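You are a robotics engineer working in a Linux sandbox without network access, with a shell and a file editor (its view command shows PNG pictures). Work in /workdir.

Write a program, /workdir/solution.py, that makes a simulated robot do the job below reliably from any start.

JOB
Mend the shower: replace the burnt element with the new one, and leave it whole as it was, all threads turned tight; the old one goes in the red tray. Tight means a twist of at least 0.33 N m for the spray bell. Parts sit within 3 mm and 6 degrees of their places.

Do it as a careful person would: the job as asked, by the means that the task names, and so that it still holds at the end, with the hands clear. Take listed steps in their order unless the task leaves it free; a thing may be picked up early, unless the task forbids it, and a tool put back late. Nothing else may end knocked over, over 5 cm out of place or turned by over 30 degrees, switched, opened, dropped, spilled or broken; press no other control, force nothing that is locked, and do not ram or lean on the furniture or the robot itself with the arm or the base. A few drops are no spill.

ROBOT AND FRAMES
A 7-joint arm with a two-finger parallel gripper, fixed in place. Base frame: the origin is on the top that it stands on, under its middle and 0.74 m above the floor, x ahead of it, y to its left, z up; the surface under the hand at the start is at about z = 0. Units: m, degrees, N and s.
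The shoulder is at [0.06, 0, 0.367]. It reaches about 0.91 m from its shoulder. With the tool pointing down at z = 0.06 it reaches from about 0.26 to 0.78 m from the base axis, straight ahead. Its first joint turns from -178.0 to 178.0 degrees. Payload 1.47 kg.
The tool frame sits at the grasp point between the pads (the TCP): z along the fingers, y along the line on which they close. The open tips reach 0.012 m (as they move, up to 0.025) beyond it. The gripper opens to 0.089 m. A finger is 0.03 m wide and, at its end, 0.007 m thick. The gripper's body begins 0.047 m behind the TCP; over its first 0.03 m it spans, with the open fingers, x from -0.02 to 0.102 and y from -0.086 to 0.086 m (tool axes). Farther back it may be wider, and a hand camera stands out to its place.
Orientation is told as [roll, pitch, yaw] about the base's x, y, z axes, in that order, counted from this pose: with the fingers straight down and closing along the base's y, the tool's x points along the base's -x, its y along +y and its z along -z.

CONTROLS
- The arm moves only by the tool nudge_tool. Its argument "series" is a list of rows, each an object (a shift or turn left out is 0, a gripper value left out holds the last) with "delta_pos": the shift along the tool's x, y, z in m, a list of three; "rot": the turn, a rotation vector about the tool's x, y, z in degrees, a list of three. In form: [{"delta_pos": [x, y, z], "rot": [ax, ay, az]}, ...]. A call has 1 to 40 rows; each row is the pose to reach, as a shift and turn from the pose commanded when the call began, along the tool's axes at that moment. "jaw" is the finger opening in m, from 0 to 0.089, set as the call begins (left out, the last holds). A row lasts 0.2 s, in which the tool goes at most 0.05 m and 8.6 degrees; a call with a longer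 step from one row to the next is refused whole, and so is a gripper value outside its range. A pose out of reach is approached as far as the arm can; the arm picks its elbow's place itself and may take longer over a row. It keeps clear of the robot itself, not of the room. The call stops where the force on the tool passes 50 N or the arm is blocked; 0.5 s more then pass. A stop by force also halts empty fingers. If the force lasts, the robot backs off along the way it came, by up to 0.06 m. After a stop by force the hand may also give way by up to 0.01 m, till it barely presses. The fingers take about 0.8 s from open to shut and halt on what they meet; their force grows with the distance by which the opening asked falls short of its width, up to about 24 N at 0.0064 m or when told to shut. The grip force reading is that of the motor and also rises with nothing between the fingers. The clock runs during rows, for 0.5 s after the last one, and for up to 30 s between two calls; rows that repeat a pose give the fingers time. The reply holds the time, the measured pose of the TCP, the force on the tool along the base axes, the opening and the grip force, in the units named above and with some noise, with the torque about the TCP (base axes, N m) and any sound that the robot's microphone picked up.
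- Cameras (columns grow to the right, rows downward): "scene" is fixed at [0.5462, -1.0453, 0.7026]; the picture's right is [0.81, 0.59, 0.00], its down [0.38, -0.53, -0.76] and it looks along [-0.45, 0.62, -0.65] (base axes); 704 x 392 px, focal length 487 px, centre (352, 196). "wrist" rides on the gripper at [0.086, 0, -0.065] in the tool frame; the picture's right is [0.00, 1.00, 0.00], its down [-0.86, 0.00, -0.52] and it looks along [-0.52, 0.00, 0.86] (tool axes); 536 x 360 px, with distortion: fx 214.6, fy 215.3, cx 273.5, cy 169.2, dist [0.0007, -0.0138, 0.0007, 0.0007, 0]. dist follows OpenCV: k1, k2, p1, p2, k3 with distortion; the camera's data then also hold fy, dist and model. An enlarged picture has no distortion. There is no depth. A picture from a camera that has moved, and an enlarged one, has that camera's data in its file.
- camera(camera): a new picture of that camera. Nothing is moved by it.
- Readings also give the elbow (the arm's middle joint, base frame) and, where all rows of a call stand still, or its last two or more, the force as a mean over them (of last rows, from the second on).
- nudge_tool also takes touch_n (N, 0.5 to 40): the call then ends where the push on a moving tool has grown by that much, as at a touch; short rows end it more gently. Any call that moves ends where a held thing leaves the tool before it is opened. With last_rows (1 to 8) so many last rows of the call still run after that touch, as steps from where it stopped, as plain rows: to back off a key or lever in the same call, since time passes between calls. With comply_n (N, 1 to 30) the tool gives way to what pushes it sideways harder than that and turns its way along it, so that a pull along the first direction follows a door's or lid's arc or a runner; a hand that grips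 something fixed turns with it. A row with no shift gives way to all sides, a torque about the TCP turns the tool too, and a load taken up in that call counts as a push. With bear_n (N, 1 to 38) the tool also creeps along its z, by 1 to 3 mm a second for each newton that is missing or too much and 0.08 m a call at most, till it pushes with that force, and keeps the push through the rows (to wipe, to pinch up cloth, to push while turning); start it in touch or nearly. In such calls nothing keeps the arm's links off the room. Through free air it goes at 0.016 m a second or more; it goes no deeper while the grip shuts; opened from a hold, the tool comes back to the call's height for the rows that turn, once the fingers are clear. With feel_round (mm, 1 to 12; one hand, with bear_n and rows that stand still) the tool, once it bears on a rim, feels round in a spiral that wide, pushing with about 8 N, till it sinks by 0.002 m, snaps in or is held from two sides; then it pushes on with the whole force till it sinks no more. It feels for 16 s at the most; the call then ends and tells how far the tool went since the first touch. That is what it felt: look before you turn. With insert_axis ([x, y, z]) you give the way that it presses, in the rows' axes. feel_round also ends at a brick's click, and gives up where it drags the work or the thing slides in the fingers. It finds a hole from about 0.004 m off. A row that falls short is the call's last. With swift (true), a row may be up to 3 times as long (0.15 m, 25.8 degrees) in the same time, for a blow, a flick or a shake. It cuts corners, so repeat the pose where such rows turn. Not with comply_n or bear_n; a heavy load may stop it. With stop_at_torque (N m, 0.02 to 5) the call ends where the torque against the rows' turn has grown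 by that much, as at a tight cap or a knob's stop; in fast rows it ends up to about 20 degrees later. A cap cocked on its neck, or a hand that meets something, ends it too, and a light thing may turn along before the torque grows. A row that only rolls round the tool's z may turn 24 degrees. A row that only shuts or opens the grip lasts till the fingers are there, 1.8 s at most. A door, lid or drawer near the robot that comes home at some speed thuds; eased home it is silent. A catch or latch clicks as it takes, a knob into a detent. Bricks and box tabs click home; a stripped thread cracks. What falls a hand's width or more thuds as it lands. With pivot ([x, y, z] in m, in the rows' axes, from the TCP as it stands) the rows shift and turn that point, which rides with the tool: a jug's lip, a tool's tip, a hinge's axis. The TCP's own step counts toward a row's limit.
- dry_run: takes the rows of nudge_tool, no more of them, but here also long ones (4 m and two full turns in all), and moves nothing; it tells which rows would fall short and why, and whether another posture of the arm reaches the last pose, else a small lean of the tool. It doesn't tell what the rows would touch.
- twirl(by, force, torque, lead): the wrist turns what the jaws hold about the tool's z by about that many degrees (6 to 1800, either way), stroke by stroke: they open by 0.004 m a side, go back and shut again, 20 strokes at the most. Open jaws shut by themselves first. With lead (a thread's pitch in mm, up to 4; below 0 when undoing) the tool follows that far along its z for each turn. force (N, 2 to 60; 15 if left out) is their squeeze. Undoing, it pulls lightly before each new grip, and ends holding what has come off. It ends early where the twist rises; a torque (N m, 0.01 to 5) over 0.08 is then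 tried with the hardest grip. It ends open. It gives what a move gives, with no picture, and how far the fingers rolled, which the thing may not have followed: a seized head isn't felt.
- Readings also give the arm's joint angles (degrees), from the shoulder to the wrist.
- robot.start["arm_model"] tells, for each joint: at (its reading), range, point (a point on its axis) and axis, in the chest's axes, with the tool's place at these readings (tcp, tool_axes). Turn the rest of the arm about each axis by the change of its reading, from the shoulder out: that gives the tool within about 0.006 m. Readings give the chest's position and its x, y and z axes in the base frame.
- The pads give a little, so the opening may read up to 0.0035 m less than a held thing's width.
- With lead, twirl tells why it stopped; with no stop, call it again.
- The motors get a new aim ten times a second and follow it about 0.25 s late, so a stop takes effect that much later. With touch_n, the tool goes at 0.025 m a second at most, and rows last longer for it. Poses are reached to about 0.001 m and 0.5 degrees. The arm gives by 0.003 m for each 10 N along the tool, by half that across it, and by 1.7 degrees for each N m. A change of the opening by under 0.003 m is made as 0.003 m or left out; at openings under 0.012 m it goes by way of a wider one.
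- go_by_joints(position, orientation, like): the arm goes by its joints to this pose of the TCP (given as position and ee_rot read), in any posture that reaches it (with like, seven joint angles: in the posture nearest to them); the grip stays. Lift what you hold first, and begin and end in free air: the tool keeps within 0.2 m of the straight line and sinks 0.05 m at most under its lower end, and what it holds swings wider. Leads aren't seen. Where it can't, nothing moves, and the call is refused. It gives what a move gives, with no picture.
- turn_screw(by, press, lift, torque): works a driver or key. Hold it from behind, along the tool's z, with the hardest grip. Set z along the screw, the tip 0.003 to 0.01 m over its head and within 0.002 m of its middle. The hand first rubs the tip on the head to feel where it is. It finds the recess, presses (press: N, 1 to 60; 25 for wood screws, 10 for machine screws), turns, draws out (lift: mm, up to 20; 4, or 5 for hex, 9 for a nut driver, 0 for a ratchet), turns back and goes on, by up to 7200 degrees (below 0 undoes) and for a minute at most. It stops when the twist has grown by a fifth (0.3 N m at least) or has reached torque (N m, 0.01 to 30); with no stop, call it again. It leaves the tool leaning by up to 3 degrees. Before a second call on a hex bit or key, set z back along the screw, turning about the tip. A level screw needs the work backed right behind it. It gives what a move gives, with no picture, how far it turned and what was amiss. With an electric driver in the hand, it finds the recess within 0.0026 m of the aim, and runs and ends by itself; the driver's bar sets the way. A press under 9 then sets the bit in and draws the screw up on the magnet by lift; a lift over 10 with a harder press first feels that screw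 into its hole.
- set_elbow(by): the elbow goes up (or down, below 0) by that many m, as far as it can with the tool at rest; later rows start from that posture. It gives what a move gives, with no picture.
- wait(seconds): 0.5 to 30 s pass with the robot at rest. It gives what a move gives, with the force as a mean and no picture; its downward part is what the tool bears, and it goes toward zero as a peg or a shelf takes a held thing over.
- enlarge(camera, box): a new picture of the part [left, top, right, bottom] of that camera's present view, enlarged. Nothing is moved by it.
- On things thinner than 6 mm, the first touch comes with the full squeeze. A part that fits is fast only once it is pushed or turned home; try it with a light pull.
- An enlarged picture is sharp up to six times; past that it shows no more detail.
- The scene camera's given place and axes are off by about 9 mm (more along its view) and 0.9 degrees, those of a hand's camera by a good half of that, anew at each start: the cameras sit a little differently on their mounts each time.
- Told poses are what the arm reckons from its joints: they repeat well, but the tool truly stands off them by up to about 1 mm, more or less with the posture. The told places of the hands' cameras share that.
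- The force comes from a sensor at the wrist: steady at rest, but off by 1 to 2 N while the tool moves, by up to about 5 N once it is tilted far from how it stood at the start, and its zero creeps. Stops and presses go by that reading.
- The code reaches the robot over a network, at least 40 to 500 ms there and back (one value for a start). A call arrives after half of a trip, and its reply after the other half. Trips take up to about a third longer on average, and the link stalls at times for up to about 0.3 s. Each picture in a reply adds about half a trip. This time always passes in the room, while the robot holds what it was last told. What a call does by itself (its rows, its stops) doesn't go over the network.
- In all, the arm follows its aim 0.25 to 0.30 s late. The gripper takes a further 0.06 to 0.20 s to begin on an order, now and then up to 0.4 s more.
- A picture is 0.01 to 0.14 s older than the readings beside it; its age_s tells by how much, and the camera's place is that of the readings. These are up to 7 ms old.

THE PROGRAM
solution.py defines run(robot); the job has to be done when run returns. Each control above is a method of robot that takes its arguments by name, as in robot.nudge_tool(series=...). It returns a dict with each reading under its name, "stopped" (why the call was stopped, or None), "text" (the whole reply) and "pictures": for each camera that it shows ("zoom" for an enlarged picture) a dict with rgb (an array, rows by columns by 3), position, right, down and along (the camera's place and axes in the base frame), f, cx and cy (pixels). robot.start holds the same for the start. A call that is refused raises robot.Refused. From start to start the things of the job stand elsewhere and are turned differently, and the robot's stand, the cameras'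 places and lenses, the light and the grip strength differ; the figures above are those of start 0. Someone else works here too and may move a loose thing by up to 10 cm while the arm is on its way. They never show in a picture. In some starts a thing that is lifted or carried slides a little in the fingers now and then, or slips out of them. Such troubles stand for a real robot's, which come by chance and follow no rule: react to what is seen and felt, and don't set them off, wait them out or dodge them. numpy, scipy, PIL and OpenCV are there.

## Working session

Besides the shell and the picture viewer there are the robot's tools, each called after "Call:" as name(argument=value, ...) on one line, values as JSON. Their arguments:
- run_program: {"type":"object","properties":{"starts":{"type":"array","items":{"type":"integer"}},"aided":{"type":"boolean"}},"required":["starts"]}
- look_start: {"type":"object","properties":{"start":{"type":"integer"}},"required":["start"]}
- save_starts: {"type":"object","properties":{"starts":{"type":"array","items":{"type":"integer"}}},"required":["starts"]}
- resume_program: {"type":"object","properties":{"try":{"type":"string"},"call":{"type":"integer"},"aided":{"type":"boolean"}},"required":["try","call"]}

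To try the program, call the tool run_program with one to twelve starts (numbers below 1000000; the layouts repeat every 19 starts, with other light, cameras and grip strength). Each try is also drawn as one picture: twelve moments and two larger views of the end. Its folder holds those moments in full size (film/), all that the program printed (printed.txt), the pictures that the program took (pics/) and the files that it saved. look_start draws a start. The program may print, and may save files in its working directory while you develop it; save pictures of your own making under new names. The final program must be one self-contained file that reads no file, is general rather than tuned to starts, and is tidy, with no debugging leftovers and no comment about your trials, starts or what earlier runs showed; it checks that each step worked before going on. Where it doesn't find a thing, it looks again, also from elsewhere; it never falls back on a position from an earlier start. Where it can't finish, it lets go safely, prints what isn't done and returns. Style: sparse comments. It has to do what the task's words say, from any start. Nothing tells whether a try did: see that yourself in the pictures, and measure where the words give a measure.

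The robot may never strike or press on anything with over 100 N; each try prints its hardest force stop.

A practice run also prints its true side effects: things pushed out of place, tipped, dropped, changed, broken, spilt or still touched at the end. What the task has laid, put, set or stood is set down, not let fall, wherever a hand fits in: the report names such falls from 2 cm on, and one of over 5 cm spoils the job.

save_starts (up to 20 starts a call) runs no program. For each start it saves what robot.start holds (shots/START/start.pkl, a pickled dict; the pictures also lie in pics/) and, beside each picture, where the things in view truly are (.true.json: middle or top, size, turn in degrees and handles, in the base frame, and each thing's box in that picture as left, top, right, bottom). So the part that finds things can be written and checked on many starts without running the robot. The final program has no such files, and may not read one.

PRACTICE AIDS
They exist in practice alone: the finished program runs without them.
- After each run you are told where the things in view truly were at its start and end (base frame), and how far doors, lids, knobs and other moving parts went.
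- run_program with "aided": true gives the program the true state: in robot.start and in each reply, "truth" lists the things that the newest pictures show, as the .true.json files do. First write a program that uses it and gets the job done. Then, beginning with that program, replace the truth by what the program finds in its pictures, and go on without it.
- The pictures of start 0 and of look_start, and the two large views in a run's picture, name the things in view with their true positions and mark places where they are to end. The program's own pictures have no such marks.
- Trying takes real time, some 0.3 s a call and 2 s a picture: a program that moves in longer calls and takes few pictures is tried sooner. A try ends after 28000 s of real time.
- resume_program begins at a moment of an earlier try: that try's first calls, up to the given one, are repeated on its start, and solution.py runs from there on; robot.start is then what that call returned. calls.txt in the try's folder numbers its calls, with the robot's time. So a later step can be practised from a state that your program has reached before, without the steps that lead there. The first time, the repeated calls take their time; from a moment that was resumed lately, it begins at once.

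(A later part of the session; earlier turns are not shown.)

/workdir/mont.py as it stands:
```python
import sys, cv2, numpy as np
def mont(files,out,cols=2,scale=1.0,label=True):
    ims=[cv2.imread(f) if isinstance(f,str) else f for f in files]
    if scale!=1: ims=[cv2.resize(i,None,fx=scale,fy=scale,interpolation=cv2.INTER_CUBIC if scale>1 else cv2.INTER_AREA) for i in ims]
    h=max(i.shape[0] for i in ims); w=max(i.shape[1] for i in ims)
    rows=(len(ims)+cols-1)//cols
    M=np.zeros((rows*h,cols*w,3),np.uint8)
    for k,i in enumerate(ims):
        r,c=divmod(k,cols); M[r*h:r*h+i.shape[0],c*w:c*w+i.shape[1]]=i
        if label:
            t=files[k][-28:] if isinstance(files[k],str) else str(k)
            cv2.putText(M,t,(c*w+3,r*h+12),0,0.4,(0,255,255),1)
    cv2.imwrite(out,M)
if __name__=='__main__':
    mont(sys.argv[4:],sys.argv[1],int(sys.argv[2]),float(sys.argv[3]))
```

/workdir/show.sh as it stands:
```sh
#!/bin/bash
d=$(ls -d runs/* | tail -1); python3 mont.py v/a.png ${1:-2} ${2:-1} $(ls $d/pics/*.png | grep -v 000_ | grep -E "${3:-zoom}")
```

View /workdir/v/a.png

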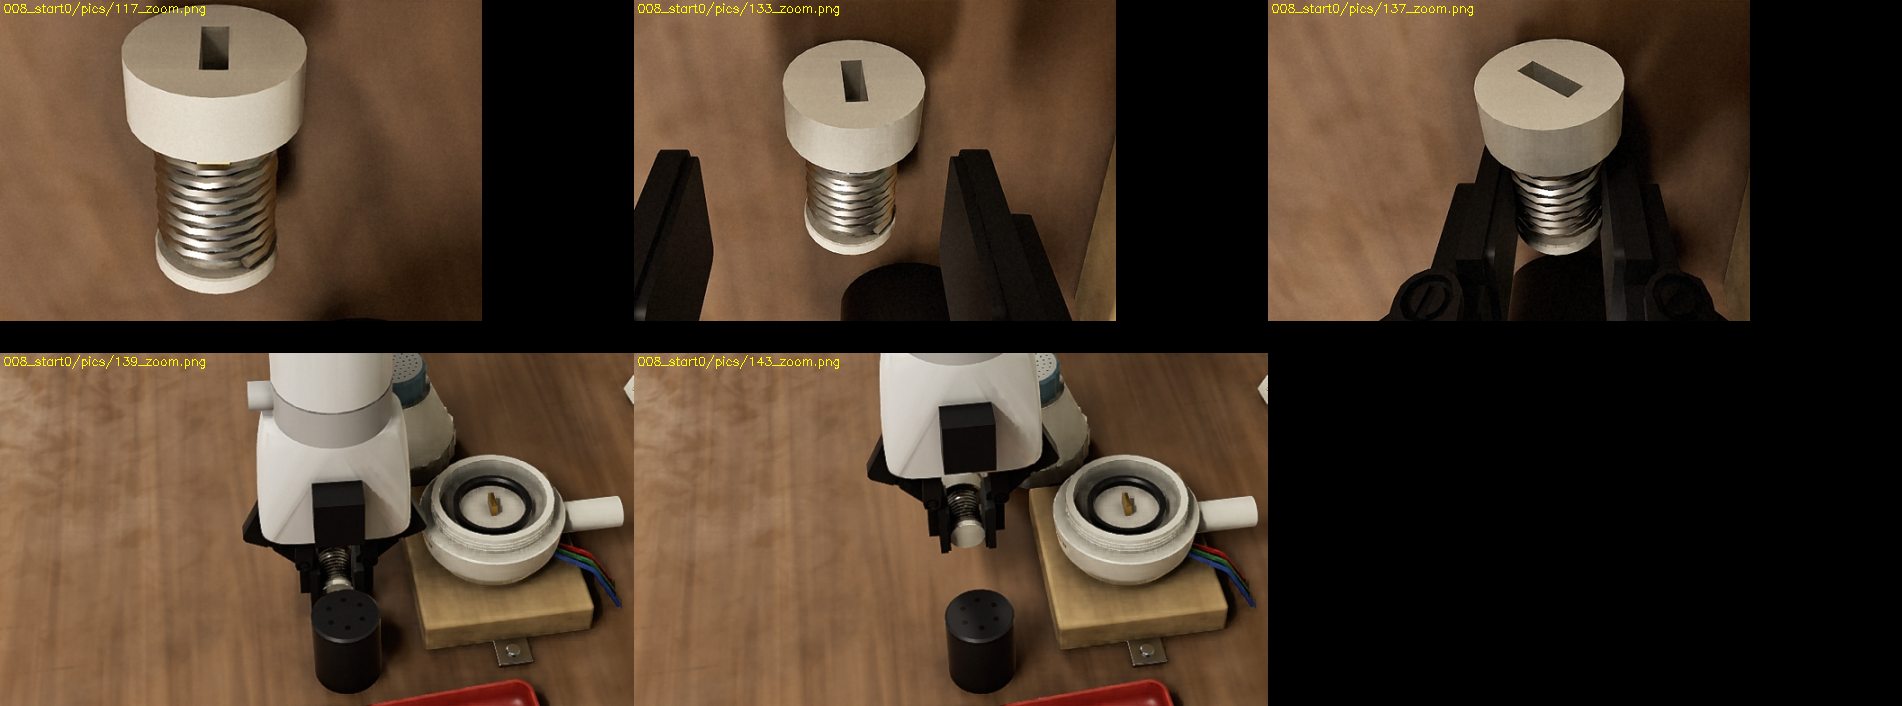

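```bash
cd /workdir; cat > base.py <<'E'
import numpy as np, cv2
from scipy.spatial.transform import Rotation as Rot
R0=np.diag([-1.,1,-1]); UP=np.array([0,0,1.])
def unit(v):
    v=np.asarray(v,float); return v/np.linalg.norm(v)
def rz(a): return Rot.from_euler('z',a,degrees=True).as_matrix()
def rv(ax,a): return Rot.from_rotvec(unit(ax)*np.radians(a)).as_matrix()
def down(yaw,lean=(0,0,0)): return Rot.from_rotvec(lean,degrees=True).as_matrix()@rz(yaw)@R0
def wrap(a,p=360): return (a+p/2)%p-p/2
def split(R):
    c=np.cross(-UP,R[:,2]); s=np.linalg.norm(c)
    lean=c/max(s,1e-9)*np.degrees(np.arctan2(s,-R[2,2]))
    M=Rot.from_rotvec(-lean,degrees=True).as_matrix()@R@R0
    return np.degrees(np.arctan2(M[1,0],M[0,0])),lean
def mid_yaw(p): return np.degrees(np.arctan2(p[1],p[0]-0.06))+180
class Arm:
    def __init__(s,robot):
        s.robot=robot; s.truth={}; s.take(robot.start if "position" in robot.start else robot.wait(seconds=0.5))
        s.tr(robot.start); s.cp,s.cR=s.p.copy(),s.R.copy()
    def tr(s,r):
        for t in r.get('truth',[]) or []: s.truth[t['name']]=t
    def take(s,r):
        s.r=r; s.p=np.array(r['position'],float)
        s.R=Rot.from_euler('xyz',r['ee_rot'],degrees=True).as_matrix()@R0
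        s.q=np.array(r['joint angles'])
        return r
    def log(s,tag,r):
        t=r['text'].split('\n')
        skip=('joints allow','stopped in','elbow','chest','time','position','ee_rot','wrist_force','torque','opening','gripper_force','joint angles','mean force')
        print(tag[:5],r['time'],r['position'],r['ee_rot'],'F',r.get('mean force',r['wrist_force']),'T',r['torque'],'o',r['opening'],r['gripper_force'],'q',[int(x) for x in r['joint angles'][2::2]],(r['stopped'] or '')[:70],*[x for x in t if not x.startswith(skip)])
    def call(s,name,**k):
        r=getattr(s.robot,name)(**k); s.take(r); s.tr(r); s.log(name,r)
        if name!='nudge_tool': s.cp,s.cR=s.p.copy(),s.R.copy()
        return r
    def run(s,poses,**k):
        rows=[dict(delta_pos=(s.cR.T@(p-s.cp)).tolist(),rot=Rot.from_matrix(s.cR.T@R).as_rotvec(degrees=True).tolist()) for p,R in poses]
        r=s.call('nudge_tool',series=rows,**k)
        if r['stopped'] or 'bear_n' in k or 'out of reach' in r['text']: s.cp,s.cR=s.p.copy(),s.R.copy()
        else: s.cp,s.cR=poses[-1]
        return r
    def move(s,p=None,R=None,step=0.04,turn=8,hold=0,**k):
        p=s.cp if p is None else np.asarray(p,float); R=s.cR if R is None else R
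        y0,l0=split(s.cR); y1,l1=split(R)
        m0=mid_yaw(s.cp)-s.q[6]; y0=m0+wrap(y0-m0); m1=mid_yaw(p); y1=m1+wrap(y1-m1)
        n=max(1,int(np.ceil(max(np.linalg.norm(p-s.cp)/step,np.hypot(y1-y0,np.linalg.norm(l1-l0))/turn))))
        P=[(s.cp+(p-s.cp)*t,down(y0+(y1-y0)*t,l0+(l1-l0)*t)) for t in np.arange(1,n+1)/n]
        P+=[P[-1]]*hold
        for i in range(0,len(P),20):
            r=s.run(P[i:i+20],**k)
            if r['stopped']: break
        return r
    def rel(s,d=(0,0,0),w=(0,0,0),n=1,hold=0,**k):
        d=np.array(d,float); w=np.array(w,float)
        rows=[dict(delta_pos=(d*i/n).tolist(),rot=(w*i/n).tolist()) for i in range(1,n+1)]
        rows+=[rows[-1]]*hold
        r=s.call('nudge_tool',series=rows,**k)
        if r['stopped'] or 'bear_n' in k or 'out of reach' in r['text']: s.cp,s.cR=s.p.copy(),s.R.copy()
        else: s.cp,s.cR=s.cp+s.cR@d,s.cR@Rot.from_rotvec(w,degrees=True).as_matrix()
        return r
    def jaw(s,o): return s.rel(jaw=o)
    def cam(s,name):
        r=s.robot.camera(camera=name); s.tr(r); return r['pictures'][name]
    def zoom(s,name,P,size,pic):
        u,dist=project(pic,P),np.linalg.norm(np.array(P)-pic['position'])
        h=size/2*pic['f']/dist; H,W=pic['rgb'].shape[:2]
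        w=h*W/H
        b=[u[0]-w,u[1]-h,u[0]+w,u[1]+h]
        b=[int(max(0,b[0])),int(max(0,b[1])),int(min(W,b[2])),int(min(H,b[3]))]
        r=s.robot.enlarge(camera=name,box=b); s.tr(r); return r['pictures']['zoom']
def project(pic,P):
    d=np.asarray(P,float)-pic['position']; z=d@pic['along']
    return np.stack([pic['cx']+pic['f']*(d@pic['right'])/z,pic['cy']+pic.get('fy',pic['f'])*(d@pic['down'])/z],-1)
E
cat > exp.py <<'E'
def run(robot):
    a=Arm(robot)
    B=np.array([0.219,-0.488,0.07])
    E=np.array([0.128,-0.567,0.015]); ax=rz(-64)@[1,0,0]
    G=E+ax*0.009
    a.move([G[0],G[1],0.13],down(116),jaw=0.045)
    a.move([G[0],G[1],0.029],step=0.015,touch_n=4)
    a.jaw(0)
    a.move([G[0],G[1],0.06])
    P=np.array([-0.03,-0.56,0.06])
    a.move(P)
    a.move(P,down(0))
    a.move([P[0],P[1],0.02],step=0.004,touch_n=2)
    a.jaw(0.045)
    a.move(P+[0,0,.03])
    a.cam('wrist'); t=a.truth['new element']; print(t)
    E=np.array(t['centre']); ax=rz(180)@[1,0,0]; side=np.cross([0,0,1],ax)
    R=rv(side,55)@down(180)
    tip=E+ax*0.002; tip[2]=0.0155
    G=tip-R[:,2]*0.0245
    a.move(G+[0,0,.06],down(180))
    a.move(G+[0,0,.06],R)
    print(a.q)
    w=a.cam('wrist'); a.zoom('wrist',E,0.08,w)
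    a.move(G,step=0.01,touch_n=4)
    a.jaw(0)
    w=a.cam('wrist'); a.zoom('wrist',E,0.08,w)
    w=a.cam('scene'); a.zoom('scene',E+[0,0,.05],0.25,w)
    a.move(G+[0,0,.06])
    R2=rv(side,-95.5)@R
    a.move(G+[0,0,.06],R2)
    print(a.q)
    w=a.cam('scene'); a.zoom('scene',E+[0,0,.05],0.25,w)
    print(a.truth['new element'])
    a.move(G+[0,0,.015],step=0.003,touch_n=2)
    w=a.cam('scene'); a.zoom('scene',E+[0,0,.05],0.25,w)
    a.jaw(0.05)
    a.move(a.p+[0,0,.07])
    a.move(R=down(180))
    w=a.cam('wrist'); E=np.array(a.truth['new element']['centre']); a.zoom('wrist',E,0.08,w)
    print(a.truth['new element'])
E
cat base.py exp.py > solution.py; sed -n 76,84p runs/007_start0/calls.txt
```

```text
76 175.8 s nudge_tool
77 177.3 s nudge_tool
78 179.4 s nudge_tool
79 181.4 s nudge_tool
80 182.9 s nudge_tool
81 184.6 s nudge_tool
82 184.8 s camera
83 184.9 s enlarge
84 188.1 s nudge_tool
```

Call:
resume_program(try="007_start0", call=82, aided=true)

```text
start 0: the program ran to its end; ended at 233 s after 33 calls; force stops 0; side effects: none; picture: runs/009_start0/film.png
truly, at the start (base frame, m): new element middle [0.128, -0.567, 0.015], turned -64.0 degrees; spray bell middle [0.219, -0.488, 0.105], turned -45.0 degrees; scrap tray top [0.301, -0.647, 0.004], turned 48.0 degrees
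truly, at the end (base frame, m): heating chamber cover middle [0.191, -0.621, 0.028], turned -45.0 degrees; new element middle [-0.055, -0.56, 0.024], turned 6.0 degrees; spray bell middle [0.081, -0.42, 0.043], turned -127.0 degrees; burnt element middle [0.303, -0.647, 0.028], turned -70.0 degrees; scrap tray top [0.301, -0.647, 0.004], turned 48.0 degrees; red tray middle [0.301, -0.647, 0.011], turned 48.0 degrees
-0.1] T [0.02, -0.06, -0.02] o 0.0248 23.7 q [-3, 4, 78] 
nudge 203.3 [-0.0294, -0.561, 0.0294] [-0.1, -0.2, 0.0] F [0.0, 0.1, 0.6] T [0.0, -0.02, -0.02] o 0.0248 24.3 q [-2, 3, 78] stopped in row 10: the force on the tool changed by as much as was ask
nudge 204.3 [-0.0293, -0.561, 0.0293] [-0.1, -0.2, 0.0] F [-0.06, -0.17, 0.08] T [0.01, -0.04, -0.02] o 0.0444 0.1 q [-2, 3, 78] 
nudge 205.6 [-0.0303, -0.5597, 0.0906] [-0.1, -0.2, 0.0] F [-0.3, -0.4, 0.3] T [0.06, -0.06, -0.03] o 0.0444 0.1 q [-3, 3, 78] 
{'name': 'new element', 'centre': [-0.018, -0.56, 0.015], 'size': [0.032, 0.032, 0.048], 'yaw': 147.0, 'tilt': 96, 'foot_top_z': [-0.004, 0.034]}
nudge 210.4 [-0.0386, -0.5597, 0.0897] [0.0, -0.2, 156.8] F [-0.4, -0.4, -0.3] T [0.06, -0.08, -0.02] o 0.0444 0.0 q [27, -28, -58] 
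nudge 211.7 [-0.0398, -0.5596, 0.0893] [-0.3, 0.1, 179.9] F [-0.2, -0.3, 0.0] T [0.04, -0.04, -0.03] o 0.0444 0.1 q [32, -33, -78] 
nudge 213.9 [-0.0409, -0.5596, 0.0897] [0.2, 54.8, -180.0] F [0.5, 1.1, -1.8] T [-0.08, -0.17, -0.15] o 0.0444 0.1 q [52, -4, -114] 
[-151.4   75.8   52.6   77.6   -4.    69.4 -114.7]
nudge 217.3 [-0.0399, -0.5595, 0.0295] [0.1, 54.8, 180.0] F [0.9, 0.8, -1.6] T [-0.03, -0.14, -0.12] o 0.0444 0.0 q [49, -5, -118] 
nudge 219.1 [-0.0402, -0.5593, 0.0297] [0.1, 54.8, 180.0] F [0.91, 0.84, -1.26] T [-0.08, -0.14, -0.18] o 0.0244 23.8 q [49, -5, -118] 
nudge 220.8 [-0.0397, -0.5592, 0.09] [-0.4, 54.9, 179.7] F [1.1, 1.1, -2.4] T [-0.06, -0.17, -0.15] o 0.0244 23.8 q [51, -2, -115] 
nudge 224.1 [-0.0402, -0.5595, 0.0898] [-0.2, -40.6, -179.9] F [-0.4, -1.7, 0.2] T [0.18, -0.13, -0.2] o 0.0244 24.0 q [11, -61, -44] 
[-96.9  44.6  11.4  99.5 -61.5  58.5 -44.2]
{'name': 'new element', 'centre': [-0.055, -0.56, 0.07], 'size': [0.032, 0.032, 0.048], 'yaw': 5.0, 'tilt': 0, 'foot_top_z': [0.046, 0.094]}
nudge 228.1 [-0.04, -0.5593, 0.0442] [-0.3, -40.5, -179.9] F [-0.2, -1.9, 0.3] T [0.2, -0.1, -0.22] o 0.0244 24.0 q [9, -63, -41] 
nudge 229.7 [-0.0401, -0.5593, 0.0444] [-0.3, -40.5, -179.9] F [-0.37, -1.64, 0.5] T [0.18, -0.09, -0.2] o 0.0503 0.1 q [9, -63, -41] 
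nudge 230.9 [-0.0399, -0.5589, 0.1145] [-0.2, -40.5, -179.9] F [-0.4, -1.6, 0.5] T [0.16, -0.11, -0.19] o 0.0503 0.1 q [12, -60, -46] 
nudge 232.9 [-0.0396, -0.5592, 0.1145] [-0.2, -0.2, 180.0] F [-0.4, -0.5, 0.3] T [0.07, -0.06, -0.02] o 0.0503 0.0 q [30, -28, -81] 
{'name': 'new element', 'centre': [-0.055, -0.56, 0.024], 'size': [0.032, 0.032, 0.048], 'yaw': 6.0, 'tilt': 0, 'foot_top_z': [0.0, 0.048]}
```

```bash
cd /workdir; ./show.sh 3 0.8 "zoom"
```

```text
(no output)
```

View /workdir/v/a.png

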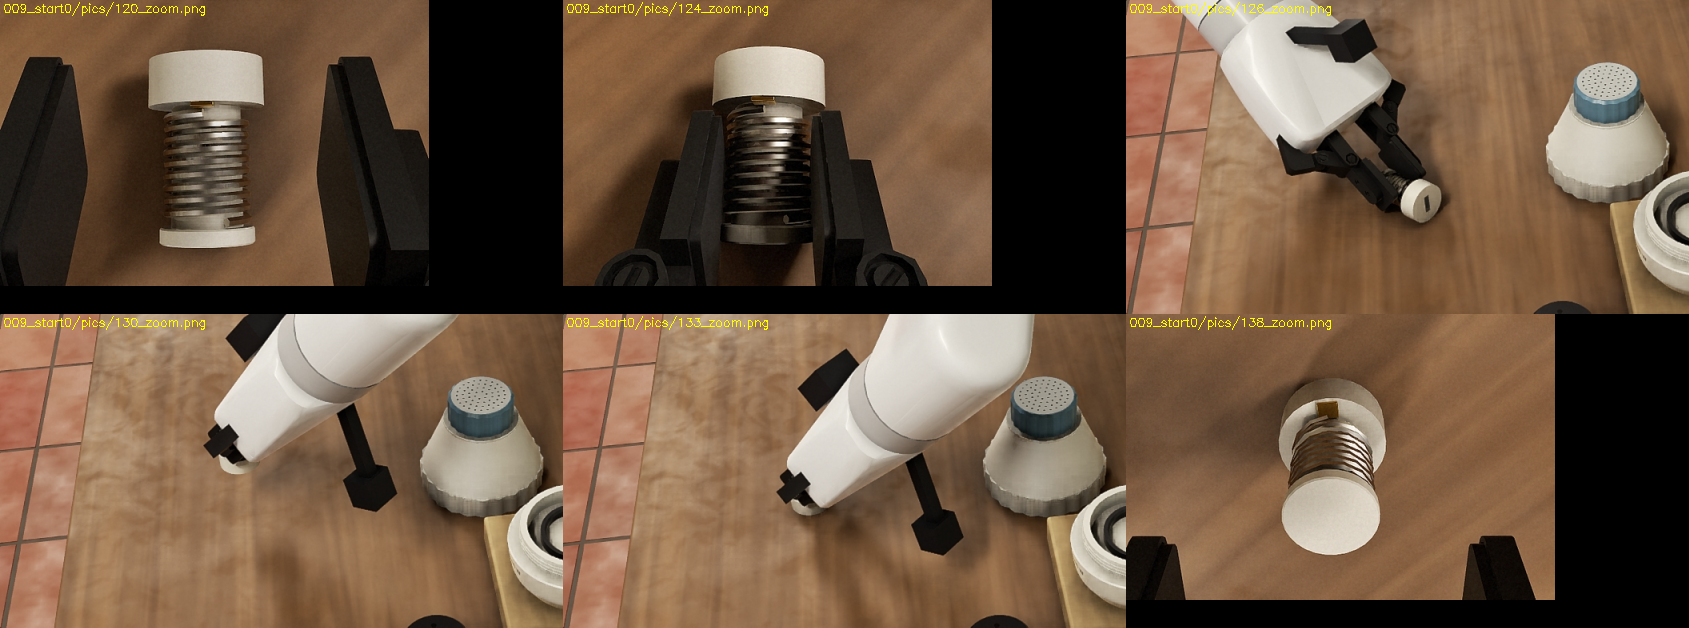

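```bash
cd /workdir; cat > exp.py <<'E'
def run(robot):
    a=Arm(robot)
    B=np.array([0.2187,-0.4878,0.07])
    E=np.array([-0.055,-0.56,0.024])
    a.move([E[0],E[1],0.11],down(186))
    a.move([E[0],E[1],0.048],step=0.015,touch_n=4)
    a.jaw(0)
    w=a.cam('wrist'); a.zoom('wrist',E,0.06,w)
    a.move([E[0],E[1],0.15])
    a.move([0.05,-0.56,0.15])
    a.move([B[0],B[1],0.15],down(135))
    a.move([B[0],B[1],0.125],hold=2)
    w=a.cam('wrist'); a.zoom('wrist',B,0.06,w)
    print(a.truth['new element'])
    for i in range(14):
        r=a.rel([0,0,0.0015],hold=2)
        if 'click' in r['text'] or r['wrist_force'][2]>25: break
    w=a.cam('wrist'); a.zoom('wrist',B,0.06,w)
    print(a.truth['new element'])
    a.rel([0,0,0.001],hold=2)
    a.move(a.p+[0,0,0.0005],hold=2)
    a.jaw(0.05)
    a.move([B[0],B[1],0.15])
    w=a.cam('wrist'); a.zoom('wrist',B,0.08,w)
    print(a.truth['new element'])
    a.move([0.191,-0.621,0.15],down(110),jaw=0.07)
    a.move([0.191,-0.621,0.053],step=0.02,touch_n=5)
    a.jaw(0)
    a.move([0.191,-0.621,0.18])
    a.move([B[0],B[1],0.18],hold=2)
    w=a.cam('wrist'); a.zoom('wrist',B+[0,0,.04],0.1,w)
    a.move([B[0],B[1],0.13],step=0.01,touch_n=3)
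    a.move([B[0],B[1],0.105],step=0.003,touch_n=3)
    w=a.cam('wrist'); a.zoom('wrist',B,0.1,w)
    print(a.truth['heating chamber cover'])
    a.jaw(0.07)
    a.move([B[0],B[1],0.18])
    a.move([0.081,-0.42,0.18],down(110),jaw=0.08)
    a.move([0.081,-0.42,0.091],step=0.02,touch_n=5)
    a.jaw(0)
    a.move([0.081,-0.42,0.23])
    a.move([B[0],B[1],0.23],down(108+140),hold=2)
    a.move([B[0],B[1],0.18],step=0.01,touch_n=3)
    a.move([B[0],B[1],0.15],step=0.003,touch_n=3)
    w=a.cam('wrist')
    print(a.truth['spray bell'])
E
cat base.py exp.py > solution.py; tail -1 runs/009_start0/calls.txt
```

```text
115 233.2 s enlarge
```

Call:
resume_program(try="009_start0", call=115, aided=true)

```text
start 0: the program ran to its end; ended at 307 s after 54 calls; force stops 0; side effects: shower bell is still touched; picture: runs/010_start0/film.png
truly, at the start (base frame, m): new element middle [0.128, -0.567, 0.015], turned -64.0 degrees; spray bell middle [0.219, -0.488, 0.105], turned -45.0 degrees; scrap tray top [0.301, -0.647, 0.004], turned 48.0 degrees
truly, at the end (base frame, m): heating chamber cover middle [0.219, -0.487, 0.09], turned -45.0 degrees; spray bell middle [0.219, -0.488, 0.114], turned 11.0 degrees; burnt element middle [0.303, -0.647, 0.028], turned -70.0 degrees; scrap tray top [0.301, -0.647, 0.004], turned 48.0 degrees; red tray middle [0.301, -0.647, 0.011], turned 48.0 degrees; shower leaflet middle [0.427, -0.304, 0.133], turned -38.0 degrees
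-0.1, 109.9] F [-0.3, 0.1, -0.1] T [0.0, -0.04, -0.02] o 0.0703 0.1 q [21, -18, 2] 
nudge 274.9 [0.1906, -0.6205, 0.0532] [-0.1, 0.0, 110.0] F [-0.4, -0.2, -0.4] T [0.03, -0.06, -0.02] o 0.0703 0.1 q [17, -20, 3] 
nudge 277.2 [0.1906, -0.6205, 0.0535] [-0.1, 0.0, 110.0] F [-0.22, -0.12, 0.0] T [0.01, -0.02, -0.02] o 0.0455 24.0 q [17, -20, 3] 
nudge 278.6 [0.1897, -0.6202, 0.1805] [-0.2, 0.0, 110.0] F [-0.2, 0.0, -0.9] T [0.01, -0.02, -0.02] o 0.0455 23.5 q [21, -16, 1] 
nudge 280.5 [0.2175, -0.487, 0.1803] [-0.1, 0.0, 110.0] F [-0.24, 0.21, -0.49] T [0.03, -0.04, -0.02] o 0.0455 23.4 q [26, -13, 7] 
nudge 283.6 [0.2181, -0.487, 0.1305] [-0.1, 0.0, 110.0] F [-0.3, -0.1, -0.3] T [0.02, -0.05, -0.02] o 0.0455 23.6 q [24, -18, 10] 
nudge 285.7 [0.2184, -0.488, 0.1158] [0.0, 0.1, 110.0] F [-0.2, -0.3, -0.1] T [0.01, -0.01, -0.02] o 0.0455 23.6 q [23, -19, 11] stopped in row 8: the force on the tool changed by as much as was aske
{'name': 'heating chamber cover', 'centre': [0.219, -0.488, 0.09], 'size': [0.046, 0.046, 0.056], 'yaw': -45.0, 'tilt': 0, 'foot_top_z': [0.062, 0.118]}
nudge 287.3 [0.2174, -0.4872, 0.1156] [0.0, 0.1, 110.0] F [-0.13, -0.25, -0.19] T [0.02, -0.01, -0.03] o 0.0699 0.1 q [23, -19, 11] 
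nudge 288.4 [0.2179, -0.4859, 0.1797] [-0.1, 0.1, 110.0] F [-0.2, -0.1, -0.3] T [0.03, -0.02, -0.03] o 0.0699 0.0 q [26, -13, 7] 
nudge 289.8 [0.0803, -0.4194, 0.1799] [-0.2, 0.2, 110.0] F [-0.4, -0.2, -0.3] T [0.03, -0.06, -0.03] o 0.0799 0.0 q [21, -2, -15] 
nudge 294.0 [0.0801, -0.4196, 0.0904] [-0.1, 0.1, 110.0] F [-0.3, 0.0, -0.1] T [0.01, -0.05, -0.03] o 0.0799 0.0 q [18, -16, -5] 
nudge 296.1 [0.0801, -0.4196, 0.0904] [-0.1, 0.1, 110.1] F [-0.29, -0.07, -0.06] T [0.01, -0.07, -0.02] o 0.0522 24.0 q [18, -16, -5] 
nudge 297.6 [0.0806, -0.4186, 0.2297] [-0.1, 0.1, 110.1] F [-0.3, -0.1, -1.0] T [0.02, -0.06, -0.03] o 0.0522 23.6 q [22, 1, -18] 
nudge 302.3 [0.2184, -0.487, 0.2293] [-0.1, 0.2, -112.0] F [-0.31, -0.21, -0.96] T [0.03, -0.06, -0.02] o 0.0522 23.8 q [40, -15, -129] 
nudge 305.0 [0.2183, -0.4871, 0.1794] [-0.1, 0.2, -112.1] F [-0.4, -0.1, -0.7] T [0.01, -0.06, -0.03] o 0.0522 23.8 q [36, -20, -126] 
nudge 307.2 [0.2184, -0.4878, 0.1621] [-0.1, 0.2, -112.0] F [-0.2, 0.2, 0.1] T [-0.02, -0.07, -0.01] o 0.0522 23.8 q [35, -21, -124] stopped in row 8: the force on the tool changed by as much as was aske
{'name': 'spray bell', 'centre': [0.219, -0.488, 0.114], 'size': [0.101, 0.101, 0.086], 'yaw': 11.0, 'tilt': 0, 'foot_top_z': [0.071, 0.157]}
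```

```bash
cd /workdir; cut -c1-200 runs/010_start0/printed.txt | head -24;  ./show.sh 4 0.8 "zoom"
```

```text
nudge 234.3 [-0.0561, -0.5595, 0.11] [0.3, 0.0, -173.9] F [-0.2, -0.4, 0.1] T [0.06, -0.04, -0.02] o 0.0503 0.2 q [31, -29, -88] 
nudge 237.4 [-0.0558, -0.5599, 0.0474] [0.3, 0.0, -173.9] F [-0.3, -0.2, 0.3] T [0.03, -0.06, -0.01] o 0.0503 0.1 q [26, -33, -86] 
nudge 238.9 [-0.0557, -0.5597, 0.0475] [0.3, 0.0, -173.9] F [-0.22, -0.21, 0.11] T [0.05, -0.01, -0.02] o 0.0244 23.7 q [26, -33, -86] 
nudge 240.5 [-0.0556, -0.5591, 0.1496] [0.0, 0.1, -173.8] F [-0.6, -0.4, -0.4] T [0.06, -0.11, -0.03] o 0.0244 24.2 q [33, -26, -90] 
nudge 241.9 [0.0497, -0.5593, 0.1503] [0.0, 0.1, -173.8] F [-0.3, -0.4, -0.3] T [0.08, -0.07, -0.02] o 0.0244 23.7 q [35, -27, -79] 
nudge 244.1 [0.218, -0.4874, 0.1508] [-0.1, 0.0, 135.1] F [-0.1, -0.3, -0.2] T [0.05, -0.03, -0.02] o 0.0244 23.6 q [30, -20, -13] 
nudge 245.4 [0.2179, -0.4874, 0.1256] [0.0, 0.0, 135.1] F [-0.25, -0.38, -0.61] T [0.04, -0.06, -0.02] o 0.0244 24.3 q [28, -22, -11] 
{'name': 'new element', 'centre': [0.219, -0.487, 0.102], 'size': [0.032, 0.032, 0.048], 'yaw': -45.0, 'tilt': 0, 'foot_top_z': [0.078, 0.126]}
nudge 247.0 [0.2179, -0.4873, 0.1242] [0.0, -0.1, 135.1] F [-0.17, -0.13, -0.31] T [0.02, -0.03, -0.03] o 0.0244 23.8 q [28, -22, -11] 
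nudge 248.3 [0.2177, -0.4872, 0.1227] [0.0, -0.1, 135.1] F [-0.2, -0.14, -0.39] T [0.05, 0.0, -0.02] o 0.0244 24.0 q [28, -22, -11] 
nudge 249.6 [0.2177, -0.4872, 0.1215] [0.0, -0.1, 135.1] F [-0.2, -0.12, -0.39] T [0.01, -0.03, -0.01] o 0.0244 24.4 q [28, -22, -11] 
nudge 250.8 [0.2178, -0.4876, 0.1197] [0.0, 0.0, 135.1] F [0.12, -0.5, 0.37] T [0.01, -0.06, -0.03] o 0.0244 24.0 q [27, -22, -11] 
nudge 252.1 [0.2179, -0.4876, 0.1184] [-0.1, 0.0, 135.1] F [0.54, -1.01, 0.2] T [0.0, -0.07, -0.03] o 0.0244 23.8 q [27, -23, -11] 
nudge 253.4 [0.2183, -0.4876, 0.116] [-0.1, 0.0, 135.1] F [0.27, -0.78, -0.17] T [0.05, -0.09, -0.03] o 0.0244 23.9 q [27, -23, -11] 
nudge 254.6 [0.2181, -0.4878, 0.1148] [0.0, 0.0, 135.1] F [-0.04, -0.59, -0.19] T [0.02, -0.04, -0.03] o 0.0244 23.9 q [27, -23, -11] 
nudge 255.9 [0.2183, -0.4876, 0.1135] [0.0, 0.0, 135.1] F [-0.07, -0.37, -0.25] T [0.04, -0.04, -0.03] o 0.0244 24.2 q [27, -23, -10] 
nudge 257.1 [0.2182, -0.4876, 0.1126] [0.0, 0.0, 135.1] F [-0.11, -0.4, -0.37] T [0.06, -0.01, -0.03] o 0.0244 24.0 q [27, -23, -10] 
nudge 258.4 [0.2182, -0.4879, 0.1111] [0.0, 0.0, 135.1] F [-0.24, -0.22, 1.22] T [0.01, -0.05, -0.02] o 0.0244 23.9 q [27, -23, -10] 
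nudge 259.7 [0.218, -0.4876, 0.1111] [0.0, 0.0, 135.1] F [0.05, -0.38, 3.89] T [0.05, -0.04, -0.02] o 0.0244 23.9 q [26, -23, -10] 
nudge 260.9 [0.2182, -0.4883, 0.111] [0.0, 0.0, 135.1] F [-0.46, 0.76, 6.07] T [0.1, -0.05, -0.02] o 0.0244 24.7 q [26, -23, -10] 
nudge 262.2 [0.2184, -0.4886, 0.1108] [0.0, 0.0, 135.2] F [-0.68, 2.05, 9.73] T [0.12, -0.02, -0.02] o 0.0244 23.8 q [26, -23, -10] 
nudge 263.4 [0.2186, -0.4888, 0.1107] [0.0, -0.1, 135.2] F [-1.2, 3.32, 12.13] T [0.19, 0.01, -0.02] o 0.0244 24.4 q [26, -23, -10] 
{'name': 'new element', 'centre': [0.219, -0.488, 0.087], 'size': [0.032, 0.032, 0.048], 'yaw': -45.0, 'tilt': 0, 'foot_top_z': [0.063, 0.111]}
nudge 265.0 [0.2186, -0.4888, 0.1107] [0.0, -0.1, 135.2] F [-1.62, 4.44, 14.37] T [0.22, 0.04, -0.02] o 0.0244 24.0 q [26, -23, -10] 
```

View /workdir/v/a.png

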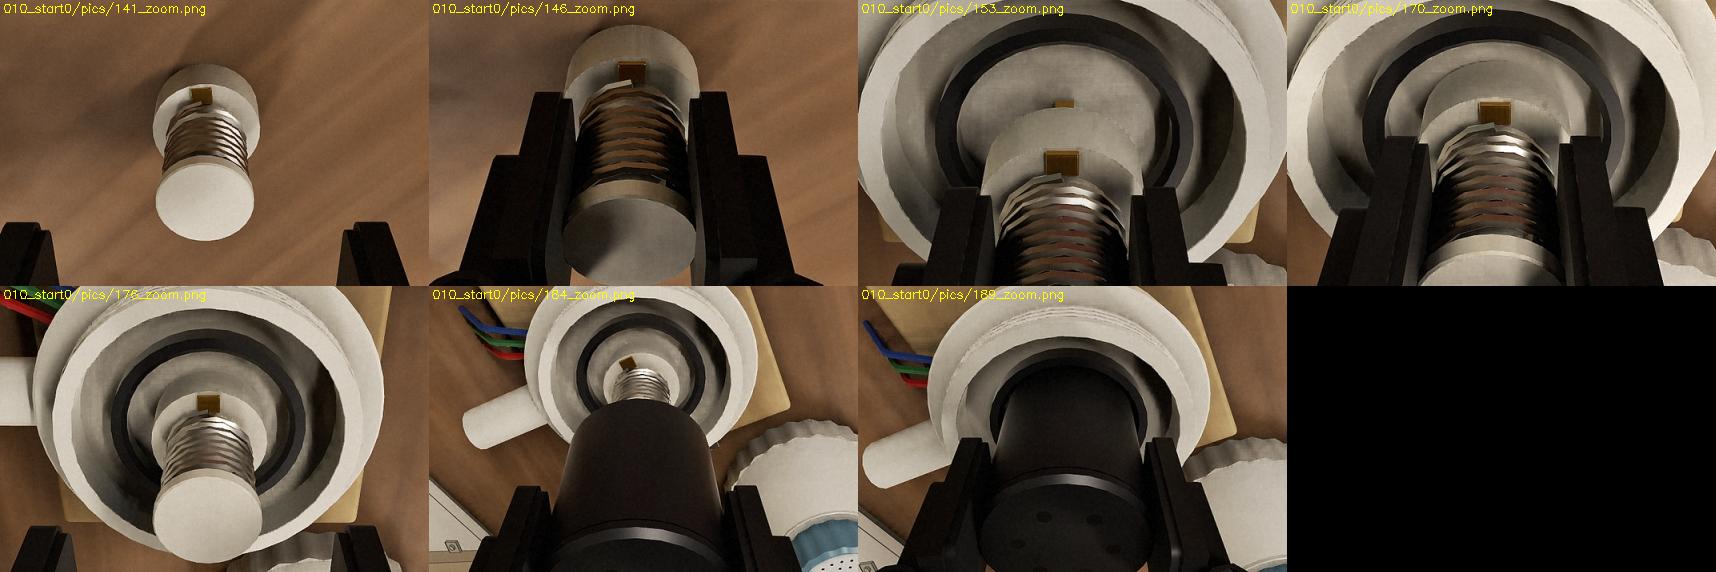

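```bash
cd /workdir; cat > exp.py <<'E'
def run(robot):
    a=Arm(robot)
    B=np.array([0.2187,-0.4878,0.07])
    for i in range(14):
        r=a.rel([0,0,0.002],hold=2)
        if 'click' in r['text'] or r['wrist_force'][2]>33: break
    a.cam('wrist')
    print(a.truth['new element'])
    a.cp=a.p.copy()
    for i in range(5):
        f=a.r['wrist_force'][2]
        if f<2: break
        a.rel([0,0,-f*0.0005],hold=2)
    a.jaw(0.05)
    a.cp=a.p.copy()
    a.move([B[0],B[1],0.15])
    a.move([0.191,-0.621,0.15],down(110),jaw=0.07)
    a.move([0.191,-0.621,0.053],step=0.02,touch_n=5)
    a.jaw(0)
    a.move([0.191,-0.621,0.18])
    a.move([B[0],B[1],0.18],hold=2)
    a.move([B[0],B[1],0.105],step=0.005,touch_n=3)
    a.jaw(0.07)
    a.move([B[0],B[1],0.18])
    a.move([0.081,-0.42,0.18],down(110),jaw=0.08)
    a.move([0.081,-0.42,0.091],step=0.02,touch_n=5)
    a.jaw(0)
    a.move([0.081,-0.42,0.23])
    a.move([B[0],B[1],0.23],down(108+140),hold=2)
    a.move([B[0],B[1],0.15],step=0.005,touch_n=3)
    a.rel([0,0,0.002],hold=2)
    for s in range(5):
        for i in range(4):
            r=a.rel([0,0,0.003*70/360],[0,0,70],n=5,stop_at_torque=0.2)
            if r['stopped']: break
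        a.cam('wrist'); print(a.truth['spray bell'])
        if r['stopped']: break
        a.jaw(0.066); a.rel(w=[0,0,-280],n=12); a.cp[2]=a.p[2]; a.jaw(0)
    a.call('wait',seconds=0.5)
    for i in range(12):
        r=a.rel(w=[0,0,2],hold=2)
        if 'crack' in r['text']: break
    a.cam('wrist'); print(a.truth['spray bell'])
E
cat base.py exp.py > solution.py; sed -n 136,142p runs/010_start0/calls.txt
```

```text
136 258.4 s nudge_tool
137 259.7 s nudge_tool
138 260.9 s nudge_tool
139 262.2 s nudge_tool
140 263.4 s nudge_tool
141 263.6 s camera
142 263.7 s enlarge
```

Call:
resume_program(try="010_start0", call=140, aided=true)

```text
start 0: the program ran to its end; ended at 380 s after 73 calls; force stops 0; side effects: shower bell is still touched; picture: runs/011_start0/film.png
truly, at the start (base frame, m): new element middle [0.128, -0.567, 0.015], turned -64.0 degrees; spray bell middle [0.219, -0.488, 0.105], turned -45.0 degrees; scrap tray top [0.301, -0.647, 0.004], turned 48.0 degrees
truly, at the end (base frame, m): spray bell middle [0.219, -0.488, 0.105], turned 9.0 degrees; burnt element middle [0.303, -0.647, 0.028], turned -70.0 degrees; scrap tray top [0.301, -0.647, 0.004], turned 48.0 degrees; red tray middle [0.301, -0.647, 0.011], turned 48.0 degrees; shower leaflet middle [0.427, -0.304, 0.133], turned -38.0 degrees
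, -0.1, 177.9] F [-0.4, -0.1, -0.4] T [0.0, -0.06, 0.01] o 0.0529 23.1 q [18, -11, -61] 
nudge 360.5 [0.2184, -0.4875, 0.1519] [0.2, 0.0, 107.8] F [0.6, 0.5, -0.4] T [-0.15, 0.19, 0.01] o 0.0529 23.6 q [4, -3, 2] 
nudge 362.2 [0.2182, -0.4877, 0.1513] [0.3, 0.0, 37.8] F [0.8, -0.8, -0.1] T [0.25, 0.13, 0.01] o 0.0529 24.0 q [-7, 4, 67] 
nudge 363.3 [0.2183, -0.4878, 0.1512] [0.4, 0.0, 23.0] F [0.7, 0.2, 0.1] T [0.02, -0.04, -0.41] o 0.0529 23.7 q [-10, 6, 80] stopped in row 3: the torque grew by the amount asked; the commanded p
{'name': 'spray bell', 'centre': [0.219, -0.488, 0.106], 'size': [0.101, 0.101, 0.086], 'yaw': 26.0, 'tilt': 0, 'foot_top_z': [0.063, 0.149]}
wait 364.6 [0.2183, -0.4878, 0.1512] [0.4, 0.0, 23.1] F [0.37, 0.01, 0.21] T [0.04, -0.08, -0.4] o 0.0529 23.5 q [-10, 6, 80] 
nudge 365.9 [0.2183, -0.4878, 0.1512] [0.4, 0.0, 22.2] F [-0.91, -0.37, 0.05] T [-0.03, -0.08, 0.24] o 0.0529 23.3 q [-10, 6, 81] 
nudge 367.1 [0.2183, -0.4878, 0.1512] [0.4, 0.0, 20.6] F [-1.11, -0.46, -0.04] T [0.03, -0.03, 0.4] o 0.0529 23.4 q [-11, 6, 82] 
nudge 368.4 [0.2183, -0.4879, 0.1511] [0.4, 0.0, 18.5] F [-0.74, -0.35, -0.04] T [0.05, -0.04, 0.42] o 0.0529 23.4 q [-11, 7, 84] 
nudge 369.7 [0.2183, -0.4879, 0.1511] [0.4, 0.1, 16.5] F [-0.51, -0.11, -0.02] T [0.0, -0.06, 0.49] o 0.0529 23.6 q [-11, 7, 86] 
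nudge 370.9 [0.2183, -0.4879, 0.1511] [0.4, 0.1, 14.7] F [-0.85, -0.17, 0.0] T [0.03, -0.11, 0.51] o 0.0529 24.1 q [-12, 7, 88] 
nudge 372.2 [0.2183, -0.4879, 0.1511] [0.4, 0.1, 12.7] F [-1.17, -0.35, -0.01] T [0.05, 0.0, 0.57] o 0.0529 23.2 q [-12, 7, 89] 
nudge 373.5 [0.2183, -0.4879, 0.1511] [0.4, 0.1, 10.9] F [-1.16, -0.4, -0.07] T [-0.01, -0.02, 0.6] o 0.0529 23.9 q [-13, 8, 91] 
nudge 374.7 [0.2183, -0.4879, 0.1511] [0.4, 0.1, 8.9] F [-0.79, -0.34, -0.12] T [-0.03, -0.07, 0.57] o 0.0529 23.7 q [-13, 8, 93] 
nudge 376.0 [0.2183, -0.4879, 0.151] [0.4, 0.1, 6.7] F [-0.57, -0.25, 0.0] T [0.01, -0.06, 0.58] o 0.0529 23.4 q [-13, 8, 95] 
nudge 377.2 [0.2187, -0.4879, 0.151] [0.3, 0.0, 4.7] F [-0.03, -0.24, -0.19] T [-0.01, -0.12, 0.64] o 0.0529 23.5 q [-14, 9, 97] 
nudge 378.5 [0.2187, -0.4879, 0.151] [0.3, 0.0, 2.5] F [-0.46, -0.32, 0.01] T [0.01, -0.07, 0.45] o 0.0525 23.5 q [-14, 9, 99] 
nudge 379.8 [0.2195, -0.4876, 0.1512] [0.3, 0.0, 0.8] F [0.17, -0.38, -0.12] T [0.0, -0.04, 0.46] o 0.0525 22.2 q [-14, 9, 100] 
{'name': 'spray bell', 'centre': [0.219, -0.488, 0.105], 'size': [0.101, 0.101, 0.086], 'yaw': 9.0, 'tilt': 0, 'foot_top_z': [0.062, 0.148]}
```

```bash
cd /workdir; cut -c1-200 runs/011_start0/printed.txt | head -48
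```

```text
nudge 264.7 [0.2186, -0.4889, 0.1107] [0.0, -0.1, 135.2] F [-1.93, 5.31, 16.39] T [0.26, -0.02, -0.02] o 0.0244 23.8 q [26, -23, -10] 
nudge 266.0 [0.2188, -0.4881, 0.1097] [0.1, 0.1, 135.2] F [-2.54, 6.99, 19.15] T [0.13, -0.03, 0.01] o 0.0244 23.7 q [26, -23, -10]  heard: snap
nudge 267.3 [0.2188, -0.4881, 0.1097] [0.1, 0.1, 135.2] F [-3.81, 9.46, 23.51] T [0.23, -0.04, -0.01] o 0.0244 23.8 q [26, -23, -10] 
nudge 268.5 [0.219, -0.4884, 0.109] [0.1, 0.2, 135.2] F [-4.18, 10.74, 26.43] T [0.24, -0.07, 0.0] o 0.0244 24.2 q [26, -23, -10] 
nudge 269.8 [0.2193, -0.4888, 0.1071] [0.0, 0.2, 135.2] F [-3.21, 9.15, 24.9] T [0.19, -0.09, -0.01] o 0.0244 23.9 q [26, -23, -10] 
nudge 271.1 [0.2196, -0.4888, 0.1061] [0.1, 0.2, 135.2] F [-3.1, 9.35, 26.95] T [0.24, -0.09, -0.01] o 0.0244 23.8 q [26, -24, -10] 
nudge 272.3 [0.2201, -0.4893, 0.1043] [0.1, 0.2, 135.2] F [-2.72, 9.01, 27.04] T [0.22, -0.04, -0.01] o 0.0244 23.9 q [26, -24, -10] 
nudge 273.6 [0.2203, -0.4896, 0.1025] [0.1, 0.3, 135.2] F [-2.16, 8.16, 27.4] T [0.19, -0.04, -0.02] o 0.0244 24.1 q [26, -24, -10] 
nudge 274.9 [0.2209, -0.4901, 0.1002] [0.0, 0.3, 135.3] F [-1.06, 8.69, 27.16] T [0.24, -0.05, -0.04] o 0.0244 24.0 q [25, -24, -10] 
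nudge 276.1 [0.221, -0.4902, 0.0999] [0.0, 0.4, 135.3] F [-1.26, 9.72, 30.61] T [0.31, -0.04, -0.01] o 0.0244 23.7 q [25, -24, -10] 
nudge 277.4 [0.221, -0.4902, 0.0998] [0.0, 0.4, 135.3] F [-2.01, 11.29, 33.71] T [0.33, -0.06, -0.02] o 0.0244 24.1 q [25, -24, -10] 
{'name': 'new element', 'centre': [0.219, -0.488, 0.086], 'size': [0.032, 0.032, 0.048], 'yaw': -45.0, 'tilt': 0, 'foot_top_z': [0.062, 0.11]}
nudge 278.9 [0.2209, -0.4901, 0.0999] [0.0, 0.5, 135.3] F [4.77, -6.1, -1.29] T [-0.06, -0.17, 0.04] o 0.0244 23.5 q [25, -24, -10] 
nudge 280.5 [0.2209, -0.4901, 0.0998] [0.0, 0.5, 135.3] F [-0.06, -0.29, -0.13] T [0.03, 0.0, -0.03] o 0.05 0.0 q [25, -24, -10] 
nudge 281.6 [0.2154, -0.4841, 0.1497] [-0.2, 0.0, 135.3] F [0.0, -0.3, -0.3] T [0.05, 0.0, -0.04] o 0.05 0.0 q [28, -18, -14] 
nudge 283.1 [0.1878, -0.6177, 0.1497] [-0.1, -0.1, 109.7] F [-0.4, -0.1, -0.3] T [0.0, -0.06, -0.03] o 0.0699 0.1 q [20, -17, 1] 
nudge 287.6 [0.1876, -0.6184, 0.0522] [0.0, 0.0, 109.9] F [-0.5, -0.2, -0.1] T [0.03, -0.07, -0.02] o 0.0699 0.0 q [16, -19, 2] 
nudge 289.9 [0.1876, -0.6185, 0.0525] [0.0, 0.1, 109.9] F [-0.34, -0.09, -0.02] T [0.03, -0.08, -0.02] o 0.0455 23.6 q [16, -19, 2] 
nudge 291.3 [0.1871, -0.6175, 0.179] [-0.1, 0.0, 109.9] F [-0.3, -0.1, -0.7] T [0.02, -0.04, -0.04] o 0.0455 23.6 q [20, -16, 0] 
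nudge 293.2 [0.2148, -0.485, 0.1791] [0.0, 0.1, 109.9] F [-0.19, 0.17, -0.43] T [0.03, -0.03, -0.02] o 0.0455 23.6 q [25, -12, 6] 
nudge 296.8 [0.216, -0.4851, 0.1143] [0.0, 0.1, 109.9] F [0.0, 0.0, 0.5] T [-0.01, -0.11, -0.02] o 0.0455 23.8 q [20, -17, 10] stopped in row 15: the force on the tool changed by as much as was ask
nudge 298.0 [0.216, -0.4851, 0.1143] [0.0, 0.1, 109.9] F [-0.33, -0.08, -0.03] T [0.02, -0.09, -0.02] o 0.0699 0.1 q [20, -17, 10] 
nudge 299.1 [0.2183, -0.4877, 0.1806] [-0.1, 0.1, 109.9] F [-0.6, -0.2, -0.2] T [0.04, -0.08, -0.04] o 0.0696 0.0 q [23, -11, 6] 
nudge 300.7 [0.08, -0.4193, 0.1796] [-0.2, 0.2, 109.9] F [-0.6, -0.3, 0.0] T [0.07, -0.1, 0.0] o 0.0799 0.1 q [18, -2, -15] 
nudge 304.9 [0.0813, -0.4195, 0.0907] [-0.1, 0.1, 109.9] F [-0.5, 0.1, -0.1] T [-0.01, -0.08, -0.02] o 0.0799 0.0 q [15, -13, -7] 
nudge 306.9 [0.0808, -0.4198, 0.0905] [-0.1, 0.1, 109.8] F [-0.41, -0.14, -0.07] T [0.0, -0.09, -0.02] o 0.0522 23.8 q [15, -13, -7] 
nudge 308.5 [0.0806, -0.4195, 0.23] [-0.1, 0.1, 109.9] F [-0.3, -0.2, -1.2] T [0.03, -0.05, -0.02] o 0.0522 23.7 q [19, 0, -17] 
nudge 313.2 [0.2176, -0.4877, 0.23] [0.3, 0.0, -112.1] F [-0.21, -0.15, -0.89] T [-0.03, -0.05, -0.01] o 0.0522 23.8 q [36, -13, -130] 
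nudge 317.1 [0.2184, -0.4874, 0.1622] [0.4, 0.1, -112.1] F [-0.5, -0.1, 0.5] T [0.03, -0.06, -0.01] o 0.0522 23.9 q [31, -19, -126] stopped in row 16: the force on the tool changed by as much as was a
nudge 318.4 [0.2184, -0.4874, 0.1622] [0.4, 0.1, -112.1] F [-1.43, 2.02, 4.31] T [0.04, -0.1, -0.02] o 0.0522 24.0 q [31, -19, -126] 
nudge 320.0 [0.2185, -0.4875, 0.1615] [0.3, 0.1, 178.3] F [-1.0, 1.6, 3.3] T [0.09, -0.11, 0.06] o 0.0522 23.7 q [17, -10, -63] 
nudge 321.7 [0.2184, -0.4877, 0.1608] [0.3, 0.1, 108.4] F [-0.6, 2.0, 3.8] T [-0.08, 0.22, 0.05] o 0.0522 24.1 q [5, -3, 2] 
nudge 323.4 [0.2182, -0.4879, 0.1603] [0.5, 0.0, 38.2] F [-1.1, 1.1, 3.9] T [0.33, 0.11, 0.05] o 0.0522 23.9 q [-5, 3, 67] 
nudge 325.1 [0.2181, -0.4877, 0.1598] [0.4, 0.0, -31.9] F [-0.8, 1.1, 3.8] T [0.42, -0.18, 0.06] o 0.0522 24.4 q [-17, 10, 132] 
{'name': 'spray bell', 'centre': [0.219, -0.488, 0.112], 'size': [0.101, 0.101, 0.086], 'yaw': 91.0, 'tilt': 0, 'foot_top_z': [0.069, 0.155]}
nudge 326.7 [0.2183, -0.4875, 0.1597] [0.5, 0.0, -31.9] F [-0.32, -0.15, -0.13] T [0.01, -0.07, -0.01] o 0.0659 0.1 q [-17, 10, 132] 
nudge 329.8 [0.2189, -0.4877, 0.158] [0.3, -0.2, -111.6] F [-0.5, 0.0, -0.5] T [-0.01, -0.09, -0.03] o 0.0659 0.0 q [31, -19, -126] 
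nudge 331.6 [0.2183, -0.4874, 0.1574] [0.2, -0.1, -112.0] F [-0.37, -0.1, -0.28] T [0.04, -0.08, -0.03] o 0.0529 24.1 q [31, -19, -126] 
nudge 333.2 [0.2184, -0.4876, 0.1568] [0.1, 0.0, 177.7] F [0.0, -0.3, -0.6] T [-0.01, -0.04, 0.0] o 0.0529 24.0 q [16, -10, -62] 
nudge 334.9 [0.2184, -0.4878, 0.1562] [0.2, -0.1, 108.1] F [0.0, 0.3, -0.4] T [-0.13, 0.19, 0.01] o 0.0529 23.4 q [5, -3, 2] 
nudge 336.6 [0.2181, -0.4879, 0.1556] [0.3, 0.1, 38.0] F [0.4, -1.0, -0.4] T [0.26, 0.14, 0.01] o 0.0529 23.7 q [-5, 3, 67] 
nudge 338.2 [0.2183, -0.4877, 0.155] [0.3, -0.1, -32.2] F [0.2, -0.1, -0.3] T [0.01, -0.06, 0.0] o 0.0529 23.8 q [-19, 12, 131] 
{'name': 'spray bell', 'centre': [0.219, -0.488, 0.11], 'size': [0.101, 0.101, 0.086], 'yaw': 171.0, 'tilt': 0, 'foot_top_z': [0.067, 0.153]}
nudge 339.5 [0.2182, -0.4877, 0.155] [0.3, -0.1, -32.2] F [-0.16, -0.13, -0.48] T [0.04, -0.05, -0.02] o 0.0659 0.0 q [-19, 12, 131] 
nudge 342.7 [0.218, -0.4882, 0.1551] [0.2, 0.2, -111.9] F [-0.5, -0.1, -0.6] T [0.02, -0.08, -0.03] o 0.0659 0.1 q [30, -18, -127] 
nudge 344.5 [0.2183, -0.488, 0.1552] [0.2, 0.2, -112.0] F [-0.42, -0.17, -0.35] T [0.02, -0.07, -0.03] o 0.0522 23.4 q [30, -18, -127] 
nudge 346.2 [0.2182, -0.4877, 0.1546] [0.1, 0.1, 177.9] F [-0.4, -0.2, -0.5] T [0.05, -0.07, 0.05] o 0.0522 23.5 q [17, -11, -62] 
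nudge 347.9 [0.2182, -0.4874, 0.1541] [0.2, -0.1, 107.7] F [0.5, 0.2, -0.7] T [0.04, -0.01, 0.02] o 0.0522 23.5 q [5, -3, 3] 
```

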